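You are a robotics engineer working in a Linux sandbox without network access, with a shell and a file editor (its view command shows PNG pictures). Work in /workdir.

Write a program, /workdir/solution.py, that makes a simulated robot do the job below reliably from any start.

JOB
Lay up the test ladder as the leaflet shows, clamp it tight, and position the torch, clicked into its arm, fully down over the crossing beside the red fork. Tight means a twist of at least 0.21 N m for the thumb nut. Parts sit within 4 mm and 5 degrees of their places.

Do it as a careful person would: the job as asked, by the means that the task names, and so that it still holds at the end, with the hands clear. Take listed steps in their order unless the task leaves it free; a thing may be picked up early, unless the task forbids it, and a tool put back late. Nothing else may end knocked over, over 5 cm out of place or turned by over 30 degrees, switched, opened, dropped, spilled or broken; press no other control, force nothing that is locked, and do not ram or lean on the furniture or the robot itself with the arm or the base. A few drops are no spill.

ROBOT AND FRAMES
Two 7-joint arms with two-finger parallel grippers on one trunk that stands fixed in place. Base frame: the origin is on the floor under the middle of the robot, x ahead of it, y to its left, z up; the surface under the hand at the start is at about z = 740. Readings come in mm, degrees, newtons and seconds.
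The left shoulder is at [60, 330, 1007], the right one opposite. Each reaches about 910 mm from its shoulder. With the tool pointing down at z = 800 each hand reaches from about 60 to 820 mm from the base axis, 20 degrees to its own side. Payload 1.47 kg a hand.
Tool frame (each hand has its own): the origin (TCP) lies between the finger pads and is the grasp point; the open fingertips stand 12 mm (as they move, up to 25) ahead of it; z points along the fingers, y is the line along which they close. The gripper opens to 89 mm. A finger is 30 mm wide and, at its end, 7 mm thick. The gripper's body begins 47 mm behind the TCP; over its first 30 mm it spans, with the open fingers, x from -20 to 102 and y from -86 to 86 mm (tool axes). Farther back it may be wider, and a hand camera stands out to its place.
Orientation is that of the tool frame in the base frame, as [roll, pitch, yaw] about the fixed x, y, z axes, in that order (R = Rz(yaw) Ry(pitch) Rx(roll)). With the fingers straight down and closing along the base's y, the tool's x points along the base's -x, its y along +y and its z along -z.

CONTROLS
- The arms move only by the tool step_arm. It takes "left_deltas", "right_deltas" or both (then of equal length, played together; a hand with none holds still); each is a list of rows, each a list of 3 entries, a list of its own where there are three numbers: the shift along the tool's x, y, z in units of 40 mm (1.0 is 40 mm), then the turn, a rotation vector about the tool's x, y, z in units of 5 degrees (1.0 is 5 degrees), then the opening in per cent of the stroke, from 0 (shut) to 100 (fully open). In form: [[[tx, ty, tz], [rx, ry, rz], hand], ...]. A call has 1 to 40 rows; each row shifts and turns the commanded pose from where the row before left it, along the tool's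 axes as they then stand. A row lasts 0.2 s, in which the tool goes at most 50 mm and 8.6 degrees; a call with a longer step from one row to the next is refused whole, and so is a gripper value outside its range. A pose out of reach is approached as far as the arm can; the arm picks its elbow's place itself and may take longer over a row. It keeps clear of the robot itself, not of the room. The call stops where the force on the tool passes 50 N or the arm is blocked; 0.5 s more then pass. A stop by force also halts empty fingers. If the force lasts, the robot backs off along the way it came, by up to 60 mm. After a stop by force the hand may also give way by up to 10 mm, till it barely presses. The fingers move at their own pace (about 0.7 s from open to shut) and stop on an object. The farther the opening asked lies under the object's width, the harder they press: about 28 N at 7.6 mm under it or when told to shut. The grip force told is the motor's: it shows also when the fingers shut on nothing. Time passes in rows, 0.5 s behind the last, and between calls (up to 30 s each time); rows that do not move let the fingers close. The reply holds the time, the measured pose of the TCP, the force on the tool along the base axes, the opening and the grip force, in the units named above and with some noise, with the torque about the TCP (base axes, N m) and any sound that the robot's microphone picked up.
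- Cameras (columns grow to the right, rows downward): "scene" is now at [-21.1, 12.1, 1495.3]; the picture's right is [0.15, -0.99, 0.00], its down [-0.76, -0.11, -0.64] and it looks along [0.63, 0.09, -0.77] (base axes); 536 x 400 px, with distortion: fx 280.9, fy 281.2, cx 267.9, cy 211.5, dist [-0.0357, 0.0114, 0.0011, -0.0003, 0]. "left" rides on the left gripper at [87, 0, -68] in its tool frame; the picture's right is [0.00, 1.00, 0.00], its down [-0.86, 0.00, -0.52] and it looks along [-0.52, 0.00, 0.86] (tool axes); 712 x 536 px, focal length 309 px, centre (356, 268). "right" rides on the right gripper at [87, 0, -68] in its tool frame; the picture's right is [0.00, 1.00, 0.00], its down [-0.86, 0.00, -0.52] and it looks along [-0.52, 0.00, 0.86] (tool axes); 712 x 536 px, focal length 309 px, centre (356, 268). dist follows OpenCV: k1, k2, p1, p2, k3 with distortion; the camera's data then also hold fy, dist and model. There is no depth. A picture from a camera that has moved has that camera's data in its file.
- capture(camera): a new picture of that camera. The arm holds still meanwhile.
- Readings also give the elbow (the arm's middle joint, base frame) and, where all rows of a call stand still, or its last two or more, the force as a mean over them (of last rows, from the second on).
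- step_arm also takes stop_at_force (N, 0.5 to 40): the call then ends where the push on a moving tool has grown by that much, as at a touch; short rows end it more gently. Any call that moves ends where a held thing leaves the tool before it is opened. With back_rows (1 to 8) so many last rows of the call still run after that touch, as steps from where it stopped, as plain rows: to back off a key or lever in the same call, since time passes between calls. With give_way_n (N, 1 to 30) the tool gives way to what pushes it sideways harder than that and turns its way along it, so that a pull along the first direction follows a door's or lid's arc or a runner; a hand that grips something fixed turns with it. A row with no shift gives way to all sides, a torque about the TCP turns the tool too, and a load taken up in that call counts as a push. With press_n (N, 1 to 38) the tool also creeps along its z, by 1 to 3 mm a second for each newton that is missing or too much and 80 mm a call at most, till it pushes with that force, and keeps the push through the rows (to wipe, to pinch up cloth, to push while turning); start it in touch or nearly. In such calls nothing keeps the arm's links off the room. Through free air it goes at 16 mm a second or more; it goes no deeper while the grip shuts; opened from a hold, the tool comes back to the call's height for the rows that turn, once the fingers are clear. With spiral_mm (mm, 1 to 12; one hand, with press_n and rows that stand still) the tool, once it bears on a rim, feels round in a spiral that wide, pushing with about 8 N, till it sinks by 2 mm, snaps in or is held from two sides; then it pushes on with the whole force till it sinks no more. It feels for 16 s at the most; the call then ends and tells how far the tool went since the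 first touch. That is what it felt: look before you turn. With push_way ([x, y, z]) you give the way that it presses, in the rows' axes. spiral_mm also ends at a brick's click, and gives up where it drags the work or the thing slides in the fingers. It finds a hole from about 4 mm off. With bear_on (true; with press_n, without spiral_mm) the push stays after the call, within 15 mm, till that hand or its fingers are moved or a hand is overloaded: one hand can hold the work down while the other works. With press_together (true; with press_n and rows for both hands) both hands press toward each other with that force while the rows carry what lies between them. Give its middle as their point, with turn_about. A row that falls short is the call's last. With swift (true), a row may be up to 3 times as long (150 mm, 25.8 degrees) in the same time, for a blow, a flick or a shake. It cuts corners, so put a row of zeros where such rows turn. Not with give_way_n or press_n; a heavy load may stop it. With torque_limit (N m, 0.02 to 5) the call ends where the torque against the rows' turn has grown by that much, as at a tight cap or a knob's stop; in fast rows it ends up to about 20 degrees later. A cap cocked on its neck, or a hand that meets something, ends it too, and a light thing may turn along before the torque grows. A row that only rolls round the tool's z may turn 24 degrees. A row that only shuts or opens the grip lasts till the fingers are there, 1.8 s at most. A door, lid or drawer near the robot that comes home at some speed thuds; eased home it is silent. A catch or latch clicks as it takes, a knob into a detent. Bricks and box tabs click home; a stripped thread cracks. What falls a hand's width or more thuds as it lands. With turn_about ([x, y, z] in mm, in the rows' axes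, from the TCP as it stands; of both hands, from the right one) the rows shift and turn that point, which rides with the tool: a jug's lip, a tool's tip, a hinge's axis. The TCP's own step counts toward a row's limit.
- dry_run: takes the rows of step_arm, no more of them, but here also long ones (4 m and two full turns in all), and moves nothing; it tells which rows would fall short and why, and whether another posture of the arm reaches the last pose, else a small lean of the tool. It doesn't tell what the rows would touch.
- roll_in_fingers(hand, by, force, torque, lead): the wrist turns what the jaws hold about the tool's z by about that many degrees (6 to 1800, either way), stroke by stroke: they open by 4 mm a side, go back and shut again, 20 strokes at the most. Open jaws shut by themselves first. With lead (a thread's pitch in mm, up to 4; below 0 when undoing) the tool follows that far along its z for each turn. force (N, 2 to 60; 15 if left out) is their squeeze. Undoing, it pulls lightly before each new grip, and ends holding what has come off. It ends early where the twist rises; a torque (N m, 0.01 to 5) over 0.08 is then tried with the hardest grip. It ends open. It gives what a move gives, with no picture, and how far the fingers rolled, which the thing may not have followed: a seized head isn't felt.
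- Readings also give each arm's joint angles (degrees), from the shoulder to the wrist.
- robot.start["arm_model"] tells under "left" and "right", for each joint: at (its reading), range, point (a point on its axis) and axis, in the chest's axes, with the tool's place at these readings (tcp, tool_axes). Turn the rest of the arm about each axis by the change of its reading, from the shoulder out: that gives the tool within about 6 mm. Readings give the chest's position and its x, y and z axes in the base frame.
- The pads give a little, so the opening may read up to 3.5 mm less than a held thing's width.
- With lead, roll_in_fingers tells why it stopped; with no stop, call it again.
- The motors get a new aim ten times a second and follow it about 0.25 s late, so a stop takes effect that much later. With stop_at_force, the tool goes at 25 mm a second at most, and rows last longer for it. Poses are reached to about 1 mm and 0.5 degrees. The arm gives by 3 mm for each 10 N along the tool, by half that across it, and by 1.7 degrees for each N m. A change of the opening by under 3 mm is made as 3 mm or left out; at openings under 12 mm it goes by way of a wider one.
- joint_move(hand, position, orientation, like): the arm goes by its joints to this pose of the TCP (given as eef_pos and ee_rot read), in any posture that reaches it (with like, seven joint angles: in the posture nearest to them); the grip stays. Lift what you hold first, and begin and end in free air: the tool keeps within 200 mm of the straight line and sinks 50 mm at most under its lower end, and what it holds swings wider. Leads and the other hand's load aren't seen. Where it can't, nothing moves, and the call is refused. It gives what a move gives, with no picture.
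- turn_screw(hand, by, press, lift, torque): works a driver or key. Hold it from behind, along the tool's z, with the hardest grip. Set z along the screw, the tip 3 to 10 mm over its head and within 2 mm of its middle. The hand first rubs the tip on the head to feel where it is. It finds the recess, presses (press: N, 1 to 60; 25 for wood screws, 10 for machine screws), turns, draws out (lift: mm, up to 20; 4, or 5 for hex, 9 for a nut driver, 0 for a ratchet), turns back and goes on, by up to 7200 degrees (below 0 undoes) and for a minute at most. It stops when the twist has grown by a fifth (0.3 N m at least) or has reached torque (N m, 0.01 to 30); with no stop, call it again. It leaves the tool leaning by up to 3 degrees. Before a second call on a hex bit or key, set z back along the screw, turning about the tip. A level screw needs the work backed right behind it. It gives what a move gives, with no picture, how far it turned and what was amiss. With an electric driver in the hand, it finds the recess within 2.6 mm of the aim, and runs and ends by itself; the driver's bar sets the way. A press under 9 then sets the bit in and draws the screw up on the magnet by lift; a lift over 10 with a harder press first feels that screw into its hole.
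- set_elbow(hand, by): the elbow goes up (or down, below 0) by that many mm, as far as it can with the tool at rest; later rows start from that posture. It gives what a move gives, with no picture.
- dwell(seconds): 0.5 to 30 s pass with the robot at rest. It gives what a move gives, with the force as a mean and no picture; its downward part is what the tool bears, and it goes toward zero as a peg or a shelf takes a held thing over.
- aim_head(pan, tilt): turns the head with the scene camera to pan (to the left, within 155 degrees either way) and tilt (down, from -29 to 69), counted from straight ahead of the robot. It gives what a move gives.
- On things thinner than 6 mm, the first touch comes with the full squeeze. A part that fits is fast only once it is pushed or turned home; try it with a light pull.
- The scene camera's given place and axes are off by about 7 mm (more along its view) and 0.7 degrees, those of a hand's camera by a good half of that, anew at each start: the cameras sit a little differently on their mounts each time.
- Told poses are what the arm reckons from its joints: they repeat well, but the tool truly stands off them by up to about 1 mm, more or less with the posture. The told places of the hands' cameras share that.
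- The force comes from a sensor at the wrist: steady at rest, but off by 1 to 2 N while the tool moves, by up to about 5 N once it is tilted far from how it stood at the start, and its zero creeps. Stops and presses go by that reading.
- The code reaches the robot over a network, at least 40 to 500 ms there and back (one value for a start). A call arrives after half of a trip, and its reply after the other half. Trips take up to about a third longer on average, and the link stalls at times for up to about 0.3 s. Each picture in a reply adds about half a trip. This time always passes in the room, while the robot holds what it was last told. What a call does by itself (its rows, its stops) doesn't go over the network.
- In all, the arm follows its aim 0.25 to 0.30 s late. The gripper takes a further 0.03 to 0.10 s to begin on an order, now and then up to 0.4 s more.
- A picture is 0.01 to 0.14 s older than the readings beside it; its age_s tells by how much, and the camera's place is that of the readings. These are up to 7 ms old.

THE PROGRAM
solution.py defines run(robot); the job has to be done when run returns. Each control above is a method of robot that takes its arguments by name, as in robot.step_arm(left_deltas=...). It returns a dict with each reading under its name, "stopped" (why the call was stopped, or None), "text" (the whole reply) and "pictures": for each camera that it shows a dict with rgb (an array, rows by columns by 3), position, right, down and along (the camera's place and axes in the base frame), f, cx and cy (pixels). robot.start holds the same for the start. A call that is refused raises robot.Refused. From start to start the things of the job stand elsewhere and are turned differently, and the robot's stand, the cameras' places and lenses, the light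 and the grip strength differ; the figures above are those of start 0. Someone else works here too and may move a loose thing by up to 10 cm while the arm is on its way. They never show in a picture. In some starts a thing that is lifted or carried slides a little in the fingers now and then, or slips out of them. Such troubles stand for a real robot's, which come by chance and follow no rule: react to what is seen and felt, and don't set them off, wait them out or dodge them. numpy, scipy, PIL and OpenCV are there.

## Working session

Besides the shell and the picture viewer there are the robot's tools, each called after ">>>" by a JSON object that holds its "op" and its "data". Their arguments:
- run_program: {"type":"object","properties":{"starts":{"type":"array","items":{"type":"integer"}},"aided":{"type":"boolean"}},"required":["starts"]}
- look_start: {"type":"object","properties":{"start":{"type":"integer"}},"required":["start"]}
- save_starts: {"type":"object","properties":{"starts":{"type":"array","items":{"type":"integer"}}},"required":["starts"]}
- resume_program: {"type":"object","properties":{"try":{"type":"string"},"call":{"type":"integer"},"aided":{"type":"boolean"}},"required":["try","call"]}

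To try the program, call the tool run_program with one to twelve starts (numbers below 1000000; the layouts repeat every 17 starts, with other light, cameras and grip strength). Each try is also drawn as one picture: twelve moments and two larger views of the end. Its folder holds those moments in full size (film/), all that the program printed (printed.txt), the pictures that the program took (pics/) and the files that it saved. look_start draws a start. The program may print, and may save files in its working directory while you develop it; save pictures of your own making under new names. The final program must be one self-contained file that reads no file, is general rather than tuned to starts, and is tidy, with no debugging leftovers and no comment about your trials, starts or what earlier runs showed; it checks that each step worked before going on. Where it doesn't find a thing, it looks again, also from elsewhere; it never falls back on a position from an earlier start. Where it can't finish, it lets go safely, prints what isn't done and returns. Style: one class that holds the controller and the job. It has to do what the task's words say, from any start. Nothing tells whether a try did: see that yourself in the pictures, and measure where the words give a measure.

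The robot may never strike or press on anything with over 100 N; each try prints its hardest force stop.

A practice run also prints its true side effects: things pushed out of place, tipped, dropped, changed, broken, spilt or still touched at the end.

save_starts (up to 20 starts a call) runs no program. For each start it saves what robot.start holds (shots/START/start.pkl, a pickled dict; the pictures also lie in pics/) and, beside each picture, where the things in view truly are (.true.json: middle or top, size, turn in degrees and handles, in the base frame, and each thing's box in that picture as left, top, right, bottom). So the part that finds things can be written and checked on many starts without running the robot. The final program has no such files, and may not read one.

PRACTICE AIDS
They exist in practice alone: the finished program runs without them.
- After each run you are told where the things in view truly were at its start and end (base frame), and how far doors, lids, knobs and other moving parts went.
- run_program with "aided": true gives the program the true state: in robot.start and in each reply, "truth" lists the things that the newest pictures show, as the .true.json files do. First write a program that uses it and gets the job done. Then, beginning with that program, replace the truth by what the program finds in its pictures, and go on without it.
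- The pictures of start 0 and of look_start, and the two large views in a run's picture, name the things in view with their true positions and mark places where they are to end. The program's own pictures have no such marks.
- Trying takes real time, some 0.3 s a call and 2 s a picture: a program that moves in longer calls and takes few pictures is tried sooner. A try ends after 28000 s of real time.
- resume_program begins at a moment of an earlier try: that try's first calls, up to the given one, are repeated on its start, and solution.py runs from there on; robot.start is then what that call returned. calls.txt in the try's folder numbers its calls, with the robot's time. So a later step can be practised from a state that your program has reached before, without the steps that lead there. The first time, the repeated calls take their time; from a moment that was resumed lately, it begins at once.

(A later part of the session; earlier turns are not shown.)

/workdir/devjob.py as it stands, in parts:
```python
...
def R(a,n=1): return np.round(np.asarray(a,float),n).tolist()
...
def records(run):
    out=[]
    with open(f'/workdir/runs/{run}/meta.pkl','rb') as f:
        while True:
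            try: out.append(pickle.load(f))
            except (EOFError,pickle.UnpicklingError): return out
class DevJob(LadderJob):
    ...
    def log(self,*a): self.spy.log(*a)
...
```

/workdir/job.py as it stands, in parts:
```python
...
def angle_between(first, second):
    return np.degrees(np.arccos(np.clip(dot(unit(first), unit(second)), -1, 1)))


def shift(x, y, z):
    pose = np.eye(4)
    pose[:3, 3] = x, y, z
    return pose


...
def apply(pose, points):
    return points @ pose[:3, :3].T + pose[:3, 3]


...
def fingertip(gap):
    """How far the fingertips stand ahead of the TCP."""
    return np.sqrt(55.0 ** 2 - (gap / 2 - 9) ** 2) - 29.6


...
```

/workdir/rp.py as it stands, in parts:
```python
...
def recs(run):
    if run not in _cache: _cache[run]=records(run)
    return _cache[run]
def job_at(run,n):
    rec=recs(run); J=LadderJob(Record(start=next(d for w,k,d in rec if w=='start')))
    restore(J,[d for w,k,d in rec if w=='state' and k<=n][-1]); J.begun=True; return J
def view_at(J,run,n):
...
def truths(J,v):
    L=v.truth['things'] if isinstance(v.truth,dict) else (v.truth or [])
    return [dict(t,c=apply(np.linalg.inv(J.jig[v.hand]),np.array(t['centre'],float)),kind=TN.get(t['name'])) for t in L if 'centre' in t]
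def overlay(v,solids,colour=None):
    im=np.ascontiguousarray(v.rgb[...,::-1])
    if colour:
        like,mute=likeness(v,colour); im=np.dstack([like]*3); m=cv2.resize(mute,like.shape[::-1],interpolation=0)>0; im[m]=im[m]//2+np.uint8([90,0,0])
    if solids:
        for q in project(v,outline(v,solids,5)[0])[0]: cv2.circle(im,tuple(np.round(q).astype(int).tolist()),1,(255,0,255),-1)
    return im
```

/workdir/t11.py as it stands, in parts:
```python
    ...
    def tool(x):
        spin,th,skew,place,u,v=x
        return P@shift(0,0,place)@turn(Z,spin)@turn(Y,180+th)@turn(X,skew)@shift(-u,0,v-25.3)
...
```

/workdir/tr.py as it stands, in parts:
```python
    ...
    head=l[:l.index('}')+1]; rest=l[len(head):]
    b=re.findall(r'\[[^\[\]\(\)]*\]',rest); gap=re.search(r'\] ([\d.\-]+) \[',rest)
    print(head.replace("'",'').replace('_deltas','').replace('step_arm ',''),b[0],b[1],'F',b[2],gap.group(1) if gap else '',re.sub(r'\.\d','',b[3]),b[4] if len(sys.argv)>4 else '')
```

```bash
cd /workdir; cat > t16.py <<'E'
from rp import *
import re,sys
rows=[]
for f in sorted(glob.glob('runs/02[3-9]*/log.txt')+glob.glob('runs/03*/log.txt')):
    run=f.split('/')[1]
    if run<sys.argv[1]: continue
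    L=open(f).read().split('\n'); T={int(l.split()[0]):l for l in open(f'runs/{run}/trace.txt')}
    try: st=[d for w,k,d in records(run) if w=='state'][-1]
    except Exception as e: continue
    for i,l in enumerate(L):
        m=re.match(r'\[(\d+).*took (.*?)\[(.*?)\]z\[(.*?)\].*? ([lr]) C',l)
        if not m or m.group(2) not in sys.argv[2].split(','): continue
        n=int(m.group(1)); p=np.array(eval(m.group(3))); a=np.array(eval(m.group(4))); h={'l':'left','r':'right'}[m.group(5)]
        g=lambda n:[eval(x) for x in re.findall(r'\[[^\[\]\(\)]*\]',T[n][T[n].index('}'):])[:3]]
        k=n-1
        while 'stop_at' in T[k]: k-=1
        pos,rot,_=g(k); F=g(n)[2]; tool=shift(*pos); tool[:3,:3]=Rotation.from_euler('xyz',rot,degrees=True).as_matrix(); tool=np.linalg.inv(st['jig'][h])@tool
        q=apply(np.linalg.inv(tool),p); d=a@tool[:3,:3]; d*=np.sign(d[0])
        dep=[fingertip(14)-(q[2]+d[2]/d[0]*(x-q[0])) for x in (-15,15)]
        nxt=' '.join(L[i+1:i+5]); out='SLIP' if 'left the tool' in nxt else 'ok'
        m2=re.search(r'in hand true-own (\[.*?\]) tilt (\d+)',nxt)
        rows.append(f'{m.group(2)} {run} {n} off {q[0]:.0f} depth {dep[0]:.0f},{dep[1]:.0f} tilt {angle_between(tool[:3,2],-Z):.0f} F{F[2]} {out} {m2 and m2.group(1)+m2.group(2) or ""}')
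print(*sorted(rows),sep='\n')
E
python3 t16.py 023 "long bar,short bar,strap" | sed 's/_start/s/'
```

```text
long bar 023s0 223 off 0 depth 6,6 tilt 0 F-4.4 ok [0.2, -0.5, -0.9]0
long bar 023s10 236 off 0 depth 5,5 tilt 0 F-3.4 ok [0.1, -20.4, -1.4]1
long bar 023s10 284 off -24 depth 6,6 tilt 0 F-4.5 ok [0.1, 1.5, -1.2]0
long bar 023s2 267 off -19 depth -3,3 tilt 10 F-3.7 ok [-0.6, -1.4, -3.7]14
long bar 023s2 313 off 29 depth -3,3 tilt 11 F-3.4 ok [-0.8, -13.4, -6.2]17
long bar 023s2 359 off -1 depth 4,4 tilt 6 F-3.9 ok [-2.0, -19.4, -1.8]7
long bar 023s2 405 off -23 depth 4,5 tilt 14 F-4.1 ok [-1.5, -16.7, -0.3]0
long bar 023s2 450 off 24 depth 3,3 tilt 14 F-3.9 ok [-1.1, -17.6, 0.0]1
long bar 023s2 495 off 1 depth -2,5 tilt 14 F-1.2 ok [1.0, -15.1, -8.4]24
long bar 023s2 541 off -31 depth 5,-8 tilt 27 F-4.4 SLIP 
long bar 024s0 269 off -48 depth 6,6 tilt 0 F-3.9 SLIP 
long bar 024s0 296 off 24 depth 3,3 tilt 35 F-4.5 ok [1.1, 0.8, -2.7]5
long bar 024s0 318 off 1 depth 6,6 tilt 1 F-4.6 ok [-0.2, 2.0, -0.4]0
long bar 024s10 247 off 0 depth 6,6 tilt 0 F-3.8 ok [-0.4, 0.2, -0.5]0
long bar 024s12 230 off -0 depth 5,5 tilt 22 F-4.8 ok [0.0, 6.3, 1.2]1
long bar 024s2 207 off 0 depth 3,3 tilt 13 F-3.3 ok [-0.8, -0.9, 2.0]1
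long bar 024s4 233 off 0 depth 6,6 tilt 0 F-4.6 ok [0.3, -1.0, -0.9]0
long bar 024s5 211 off -0 depth 6,6 tilt 11 F-3.8 ok [0.1, -1.7, 0.0]1
long bar 028s1 197 off 0 depth 6,6 tilt 0 F-4.6 ok [-0.6, -1.4, -0.9]0
long bar 028s11 255 off 1 depth 5,5 tilt 0 F-4.1 ok [-0.3, 6.7, 0.6]0
long bar 028s13 199 off 0 depth 6,6 tilt 0 F-4.1 ok [-0.4, -0.9, 0.1]0
long bar 028s14 224 off -1 depth 7,0 tilt 27 F-4.2 ok [0.4, -0.1, -0.5]1
long bar 028s15 268 off 0 depth 6,6 tilt 0 F-4.1 ok [-0.6, 0.9, -0.3]0
long bar 028s16 207 off -23 depth 3,3 tilt 11 F-3.4 SLIP 
long bar 028s16 235 off 0 depth 5,5 tilt 3 F-3.9 ok [-0.5, 0.1, 1.1]179
long bar 028s3 269 off -18 depth -2,4 tilt 21 F-4.3 SLIP 
long bar 028s3 367 off -32 depth -11,3 tilt 26 F-3.3 SLIP 
long bar 028s3 388 off -1 depth 6,6 tilt 2 F-4.5 ok [-0.3, -0.8, 0.6]1
long bar 028s6 261 off 0 depth 6,6 tilt 0 F-4.1 ok [0.3, -1.0, -0.4]1
long bar 028s8 236 off 0 depth 5,5 tilt 25 F-4.5 ok [-0.0, 1.4, 0.5]0
short bar 023s10 305 off -0 depth 6,6 tilt 0 F-3.4 ok [0.6, 0.1, -0.6]0
short bar 024s10 268 off -2 depth 5,5 tilt 0 F-3.5 ok [-0.2, 0.0, -0.6]0
short bar 024s12 257 off 1 depth 6,6 tilt 0 F-4.2 ok [0.1, -1.7, 0.3]0
short bar 024s2 228 off 1 depth 5,5 tilt 0 F-3.2 ok [-0.8, -1.1, 0.3]1
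short bar 024s4 256 off 0 depth 6,6 tilt 0 F-3.3 ok [0.6, -0.3, -0.2]1
short bar 024s5 237 off 1 depth 6,6 tilt 0 F-3.4 ok [0.2, 0.3, 0.2]1
short bar 028s1 219 off 2 depth 5,5 tilt 0 F-3.5 ok [-0.8, -1.4, -0.6]0
short bar 028s11 283 off -0 depth 6,5 tilt 0 F-3.1 ok [0.3, -0.1, -0.1]0
short bar 028s13 225 off -0 depth 5,5 tilt 0 F-3.4 ok [0.4, 0.8, -0.1]0
short bar 028s14 248 off 48 depth 3,3 tilt 0 F-2.8 ok [-0.4, 1.2, -10.9]11
short bar 028s15 289 off 1 depth 5,5 tilt 0 F-4.4 ok [-0.5, 0.6, 0.4]1
short bar 028s3 410 off 9 depth 2,-12 tilt 29 F-3.2 SLIP 
short bar 028s3 437 off 37 depth 4,-4 tilt 25 F-3.6 SLIP 
short bar 028s6 282 off 1 depth 5,5 tilt 0 F-3.4 ok [-0.3, 0.2, -0.2]0
short bar 028s8 260 off -1 depth 6,6 tilt 0 F-4.4 ok [-0.2, 0.4, -0.1]0
strap 024s10 480 off 0 depth 4,5 tilt 0 F-2.0 ok [-0.8, 0.5, -0.1]0
strap 024s12 1028 off -0 depth 4,4 tilt 0 F-1.6 ok [-0.4, 0.4, -1.8]0
strap 024s12 466 off -1 depth 4,4 tilt 0 F-2.6 ok [-0.6, -1.9, 0.7]0
strap 024s12 534 off 1 depth 4,4 tilt 0 F-1.9 ok [-0.1, -0.1, 0.3]0
strap 024s12 592 off 0 depth 4,4 tilt 0 F-1.9 ok [-0.7, -0.4, 1.6]0
strap 024s12 708 off -13 depth -8,5 tilt 44 F-1.8 ok [0.9, 0.2, 0.7]1
strap 024s12 767 off -1 depth 4,4 tilt 0 F-0.9 ok [-0.9, -0.3, 2.1]0
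strap 024s12 823 off -1 depth 5,5 tilt 0 F-1.0 ok [0.3, -0.3, 0.9]0
strap 024s12 881 off 0 depth 4,4 tilt 0 F-1.0 ok [-0.5, 0.0, 1.4]0
strap 024s12 971 off 4 depth -2,5 tilt 12 F-1.2 ok [0.4, -0.4, 0.7]0
strap 024s4 449 off 1 depth 4,4 tilt 0 F-1.8 ok [-0.4, 0.3, -0.8]0
strap 024s5 470 off 1 depth 4,4 tilt 0 F-2.1 ok [-0.3, 1.5, 0.2]0
strap 028s1 1274 off -1 depth 5,5 tilt 0 F-1.0 ok [-0.4, -0.2, -0.6]0
strap 028s1 418 off -0 depth 5,5 tilt 0 F-2.3 ok [-1.6, -1.2, -0.7]0
strap 028s1 469 off 0 depth 2,2 tilt 0 F-2.3 ok [-0.4, -0.4, -1.4]0
strap 028s1 839 off 1 depth 5,5 tilt 0 F-1.3 ok [-0.6, -0.4, -0.3]0
strap 028s1 887 off -0 depth 3,3 tilt 0 F-2.4 ok [-0.8, 0.0, -1.7]0
strap 028s11 473 off -1 depth 5,5 tilt 0 F-2.2 ok [-0.4, 0.7, 0.8]0
strap 028s13 418 off -0 depth 5,5 tilt 0 F-1.6 ok [-0.5, 0.0, -0.0]0
strap 028s14 443 off -0 depth 4,4 tilt 0 F-2.2 ok [-0.2, -0.4, -5.2]1
strap 028s14 503 off -0 depth 5,5 tilt 12 F-1.8 ok [-0.4, -0.2, -0.6]1
strap 028s15 490 off 0 depth 5,5 tilt 0 F-2.1 ok [-0.5, 0.7, -0.1]1
strap 028s6 472 off -0 depth 5,5 tilt 0 F-2.0 ok [-0.4, -0.4, -0.0]0
strap 028s8 479 off 0 depth 4,5 tilt 0 F-3.0 ok [-0.8, 1.1, -0.4]0
```

```bash
cd /workdir; cat > t17.py <<'E'
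from rp import *
ims=[]
for run,ns in (('028_start3',(770,773,432)),('028_start16',(253,258,261))):
    J=job_at(run,ns[0]); row=[]
    for n in ns:
        v=view_at(J,run,n); row.append(cv2.resize(overlay(v,None),None,fx=.7,fy=.7,interpolation=cv2.INTER_AREA))
        print(n,[(t['name'],R(t['c']),t.get('tilt'),t.get('yaw')) for t in truths(J,v) if t['kind'] in(SHORT_BAR,STRAP)])
    ims.append(np.hstack(row))
cv2.imwrite('o.png',np.vstack(ims))
E
python3 t17.py
```

```text
770 [('short curved bar', [-126.0, 471.9, 759.4], 90, -163.0), ('clamp strap', [-8.0, 240.9, 757.0], 0, -3.0)]
773 [('short curved bar', [-126.0, 471.9, 759.4], 90, -163.0), ('clamp strap', [-8.0, 240.9, 757.0], 0, -3.0)]
432 [('short curved bar', [-104.0, 467.9, 759.4], 90, -168.0), ('clamp strap', [-8.0, 240.9, 757.0], 0, -3.0)]
253 [('short curved bar', [5.5, 266.6, 758.8], 0, 4.0), ('clamp strap', [1.5, 241.6, 756.8], 0, 5.0)]Traceback (most recent call last):
  File "/workdir/t17.py", line 6, in <module>
    v=view_at(J,run,n); row.append(cv2.resize(overlay(v,None),None,fx=.7,fy=.7,interpolation=cv2.INTER_AREA))
  File "/workdir/rp.py", line 14, in view_at
    d=next(d for w,k,d in recs(run) if w=='view' and k==n)
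StopIteration
```

View /workdir/o.png

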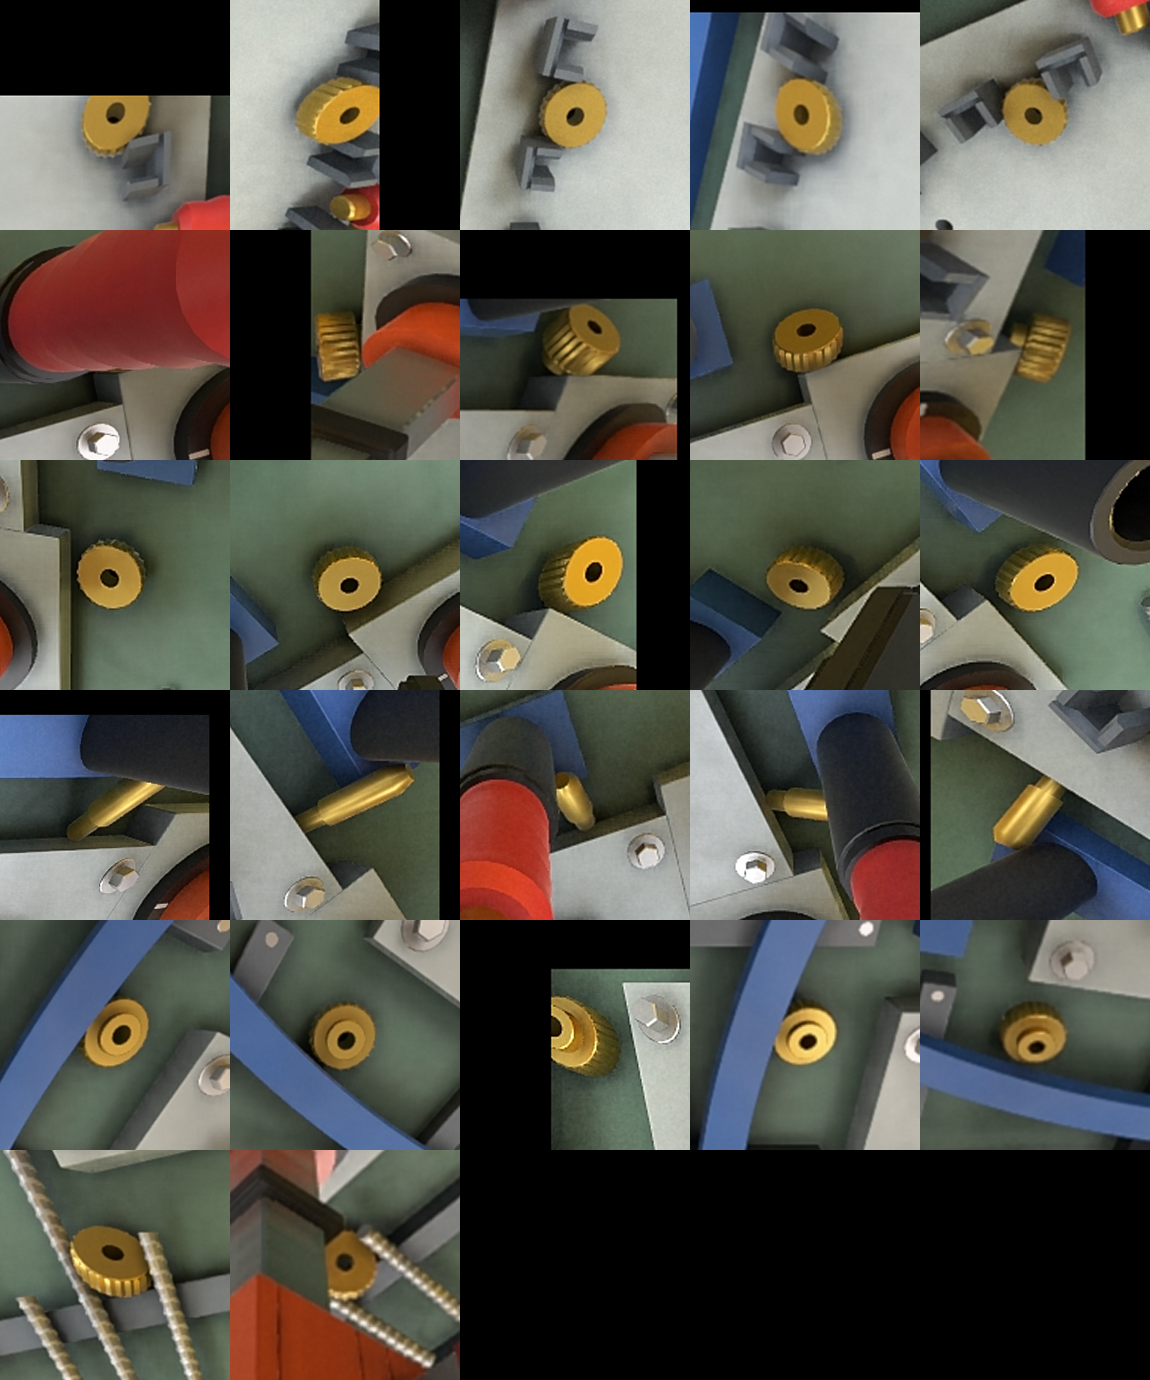

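```bash
cd /workdir; cat >> rp.py <<'E'
def near_view(J,run,n): return view_at(J,run,min((k for w,k,d in recs(run) if w=='view'),key=lambda k:abs(k-n)))
E
sed -i 's/v=view_at(J,run,n)/v=near_view(J,run,n)/' t17.py; rm o.png; python3 t17.py >/dev/null
```

```text
(no output)
```

View /workdir/o.png

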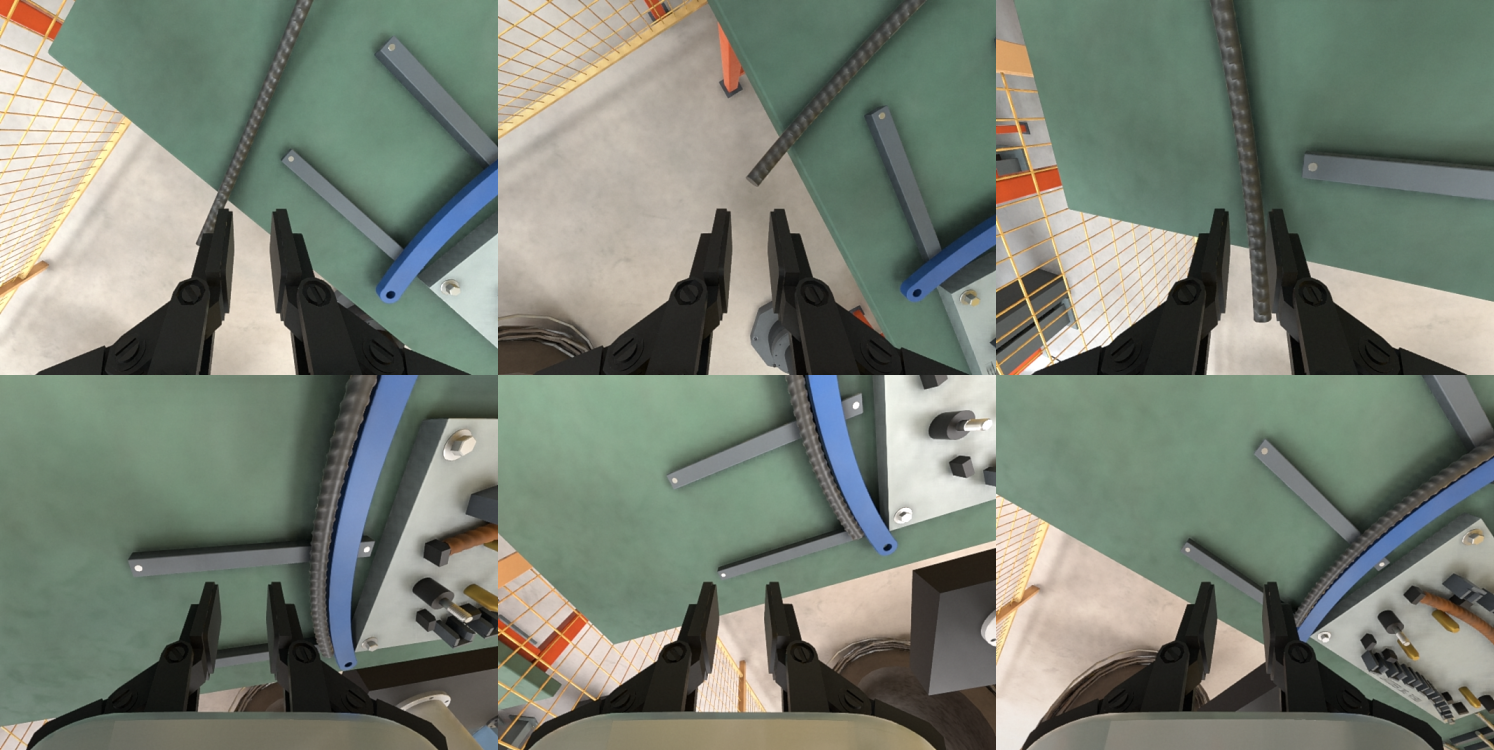

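```bash
cd /workdir; ls; wc -l src/*.py; cat devjob.py
```

```text
__pycache__
all7.sh
all9.sh
an.py
build.sh
cal1.py
cal2.py
cal8.pkl
data.py
dev.py
devjob.py
ds
ed.py
g2.py
geo.py
job.py
lay.py
lg.sh
lib0.py
lib1.py
mont.py
o.png
pics
pl.py
prep.py
rp.py
runs
s1.py
s2.py
s3.py
s4.py
s5.py
s6.py
s7.py
shots
sol_survey.py
solution.py
src
start0
t1.py
t10.py
t11.py
t12.py
t13.py
t14.py
t15.py
t16.py
t17.py
t2.py
t3.py
t4.py
t5.py
t6.py
t7.py
t8.py
t9.py
tr.py
v
views8.pkl
   288 src/a1_head.py
    54 src/a2_kinds.py
   119 src/a3_grips.py
   147 src/b1_view.py
   166 src/b2_colour.py
   300 src/c_move.py
   143 src/d_look.py
    20 src/e_survey.py
   105 src/f_find.py
    48 src/f_track.py
   233 src/g_plan.py
   274 src/h_handle.py
   100 src/i_job.py
  1997 total
"""Development subclass: logs everything, keeps states for resuming."""
from dev import *
import os, gc
KN={k.name:k for k,_ in STOCK}
TN={'locating pin':PIN,'thumb nut':NUT,'ladder rung':RUNG,'long curved bar':LONG_BAR,'short curved bar':SHORT_BAR,'clamp strap':STRAP,'tacking torch':TORCH}
SEATS=[s for _,ss in LAYERS for s in ss]
def R(a,n=1): return np.round(np.asarray(a,float),n).tolist()
def mid(kind,pose):
    q=kind.points; return apply(pose,(q.min(0)+q.max(0))/2)
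def P(part): return f"{part.kind.name}{R(part.pose[:3,3],0)}z{R(part.pose[:3,2],2)}{'S' if part.seat is not None else ''}"
def show(p):
    if not p: return 'None'
    f=lambda q:f"t{angle_between(q.tool[:3,2],-Z):.0f} g{q.gap:.0f} c{q.cost:.0f}"
    return f"{P(p.part)}{'' if p.final else ' ASIDE'}->{R(p.goal[:3,3],0)} {p.hand[0]} C{p.cost:.0f} [{f(p.pick)}] [{f(p.put)} d{(p.put.tool@p.held)[2,3]-p.goal[2,3]:.0f}]"
SKIP=('robot','fixtures','skins','parts','tight','inspected','load','spy','meta')
def state(J):
    d={k:v for k,v in vars(J).items() if k not in SKIP}
    d['readings']={k:v for k,v in J.readings.items() if k not in('pictures','truth')}
    idx=lambda s:next((i for i,t in enumerate(SEATS) if t is s),None)
    d['_parts']=[({k:v for k,v in vars(p).items() if k not in('kind','seat')},p.kind.name,idx(p.seat)) for p in J.parts]
    d['_tight']=[idx(s) for s in J.tight]; d['_inspected']=getattr(J.inspected,'name',None)
    return d
def restore(J,d):
    vars(J).update({k:v for k,v in d.items() if k[0]!='_'})
    J.parts=[Record(**r,kind=KN[n],seat=None if i is None else SEATS[i]) for r,n,i in d['_parts']]
    J.tight=[SEATS[i] for i in d['_tight']]; J.inspected=KN.get(d['_inspected'])
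def records(run):
    out=[]
    with open(f'/workdir/runs/{run}/meta.pkl','rb') as f:
        while True:
            try: out.append(pickle.load(f))
            except (EOFError,pickle.UnpicklingError): return out
class DevJob(LadderJob):
    resumed=False
    def __init__(self,spy):
        self.spy=spy; self.meta=open('meta.pkl','wb'); super().__init__(spy)
        self.keep('start',{k:v for k,v in spy.start.items() if k!='pictures'})
    def keep(self,what,d): pickle.dump((what,self.spy.n,d),self.meta); self.meta.flush()
    def log(self,*a): self.spy.log(*a)
    def true(self,kind,pose,hand=None):
        T=self.spy.truth; L=T['things'] if isinstance(T,dict) else (T or [])
        inv=np.linalg.inv(self.jig[hand or self.spy.hand]); c=mid(kind,pose)
        C=[(apply(inv,np.array(t['centre'],float))-c,t) for t in L if TN.get(t['name']) is kind]
        if not C: return ''
        d,t=min(C,key=lambda x:np.linalg.norm(x[0])); return f"true-own {R(d)} tilt {t.get('tilt')} yaw {t.get('yaw')}"
    def look(self,hand):
        v=super().look(hand); self.spy.hand=hand; v.n=self.spy.n
        self.keep('view',dict(hand=hand,gap=v.gap,tool=v.tool,truth=self.spy.truth,load=self.load and (self.load.kind.name,self.load.held))); return v
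    def calibrate(self,h,v,r):
        x=super().calibrate(h,v,r); self.log('cal',h,len(v),round(x,2),R(self.jig[h][:3,3]),R(turn_vector(self.jig[h]),2),R(self.mounts[h][:3,3]),R(turn_vector(self.mounts[h]),2)); return x
    def measure_ring(self,views):
        ok=super().measure_ring(views); self.log('ring',ok,R(self.setting),R(self.sunk),R(ring_pose(*self.setting)[:2,3])); return ok
    def route(self,*a,**k):
        t=time.process_time(); s=super().route(*a,**k); t=time.process_time()-t
        if t>1.5 or not s: self.log('route',a[0],R(a[1][:3,3],0),R(a[2][:3,3],0),f'{t:.1f}s',s and len(s))
        return s
    def detect(self,views):
        old=list(self.parts); super().detect(views)
        self.log('detect',len(views),'views:',*[P(p)+f'{p.score:.2f}' for p in self.parts if not any(p is o for o in old)],'missing',{k.name:self.missing(k) for k,_ in STOCK if self.missing(k)})
    def measure(self,views,guesses,*l):
        self.spy.last=super().measure(views,guesses,*l); return self.spy.last
    def confirm(self,part,views,*a,**k):
        before=part.pose; self.spy.last=Record(score=9,pose=before); ok=super().confirm(part,views,*a,**k); f=self.spy.last
        self.log('confirm' if ok else 'NOT CONFIRMED',P(part),f'sc {f.score:.2f} moved {misplacement(part.kind,before,f.pose):.1f}',[v and v.n for v in views],self.true(part.kind,f.pose)); return ok
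    def step(self):
        gc.collect(); self.keep('state',state(self)); self.log('STEP'); return super().step()
    def carry_out(self,plan):
        self.log('PLAN',show(plan)); return super().carry_out(plan)
    def take(self,plan):
        super().take(plan); self.log('took',show(plan),'gap',self.gap(plan.hand))
    def travel(self,hand,*a):
        super().travel(hand,*a)
        if self.load and self.spy.peek:
            v=self.look(hand); L=self.load; self.log('in hand',self.true(L.kind,self.pose(hand)@L.held),'gap',self.gap(hand),'x',R(self.pose(hand)[:3,0],2))
    def feel(self,hand,goal,*a):
        h=super().feel(hand,goal,*a)
        if h>2.5: self.log('felt short',round(h,1),'at',R(self.pose(hand)[:3,3],0),'F',self.readings[hand+'_ft_force'])
        return h
    def ease_in(self,*a):
        h=super().ease_in(*a); self.log('EASED',h); return h
    def steer(self,hand,goal):
        a=self.pose(hand); super().steer(hand,goal); self.log('steered',R(a[:3,3]),'->',R(self.pose(hand)[:3,3]),'goal',R(goal[:2,3]),'aim',R(self.aim(hand)[:3,3]),self.readings[hand+'_ft_force'])
    def drag(self,*a):
        self.log('DRAG from',R(self.setting),R(a[0]),len(a)); super().drag(*a); self.log('dragged',R(self.setting))
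    def improvise(self,*a):
        r=super().improvise(*a); self.log('IMPROVISE',P(a[0]),bool(r)); return r
    def lose(self,part):
        self.log('lose',P(part)); super().lose(part)
    def nudge(self,part):
        self.log('NUDGE?',P(part)); r=super().nudge(part); self.log('nudged',r); return r
    def tighten(self,nut):
        self.log('TIGHTEN',P(nut)); super().tighten(nut)
    def attempt(self,action,*a):
        def logged(*a):
            try: action(*a)
            except (RuntimeError,self.robot.Refused) as e:
                self.log('SETBACK',e,'<',*[f.name for f in traceback.extract_tb(e.__traceback__)[::-1][:5]]); raise
        return super().attempt(logged,*a)
def main(robot,resume=None,peek=True,cls=DevJob,setbacks=12):
    job.MOST_SETBACKS=setbacks
    spy=Spy(robot); spy.peek=peek; spy.hand='left'
    if resume:
        rec=records(resume[0]); spy.start=next(d for w,n,d in rec if w=='start'); spy.n=resume[1]
    J=cls(spy)
    if resume:
        restore(J,next(d for w,n,d in rec if w=='state' and n==resume[1])); J.begun=True
    try: J.run()
    except Exception:
        spy.log(traceback.format_exc()); print('CRASH',traceback.format_exc()[-300:])
    J.keep('state',state(J)); spy.log('END',[P(p) for p in J.parts if p.seat is None])
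```

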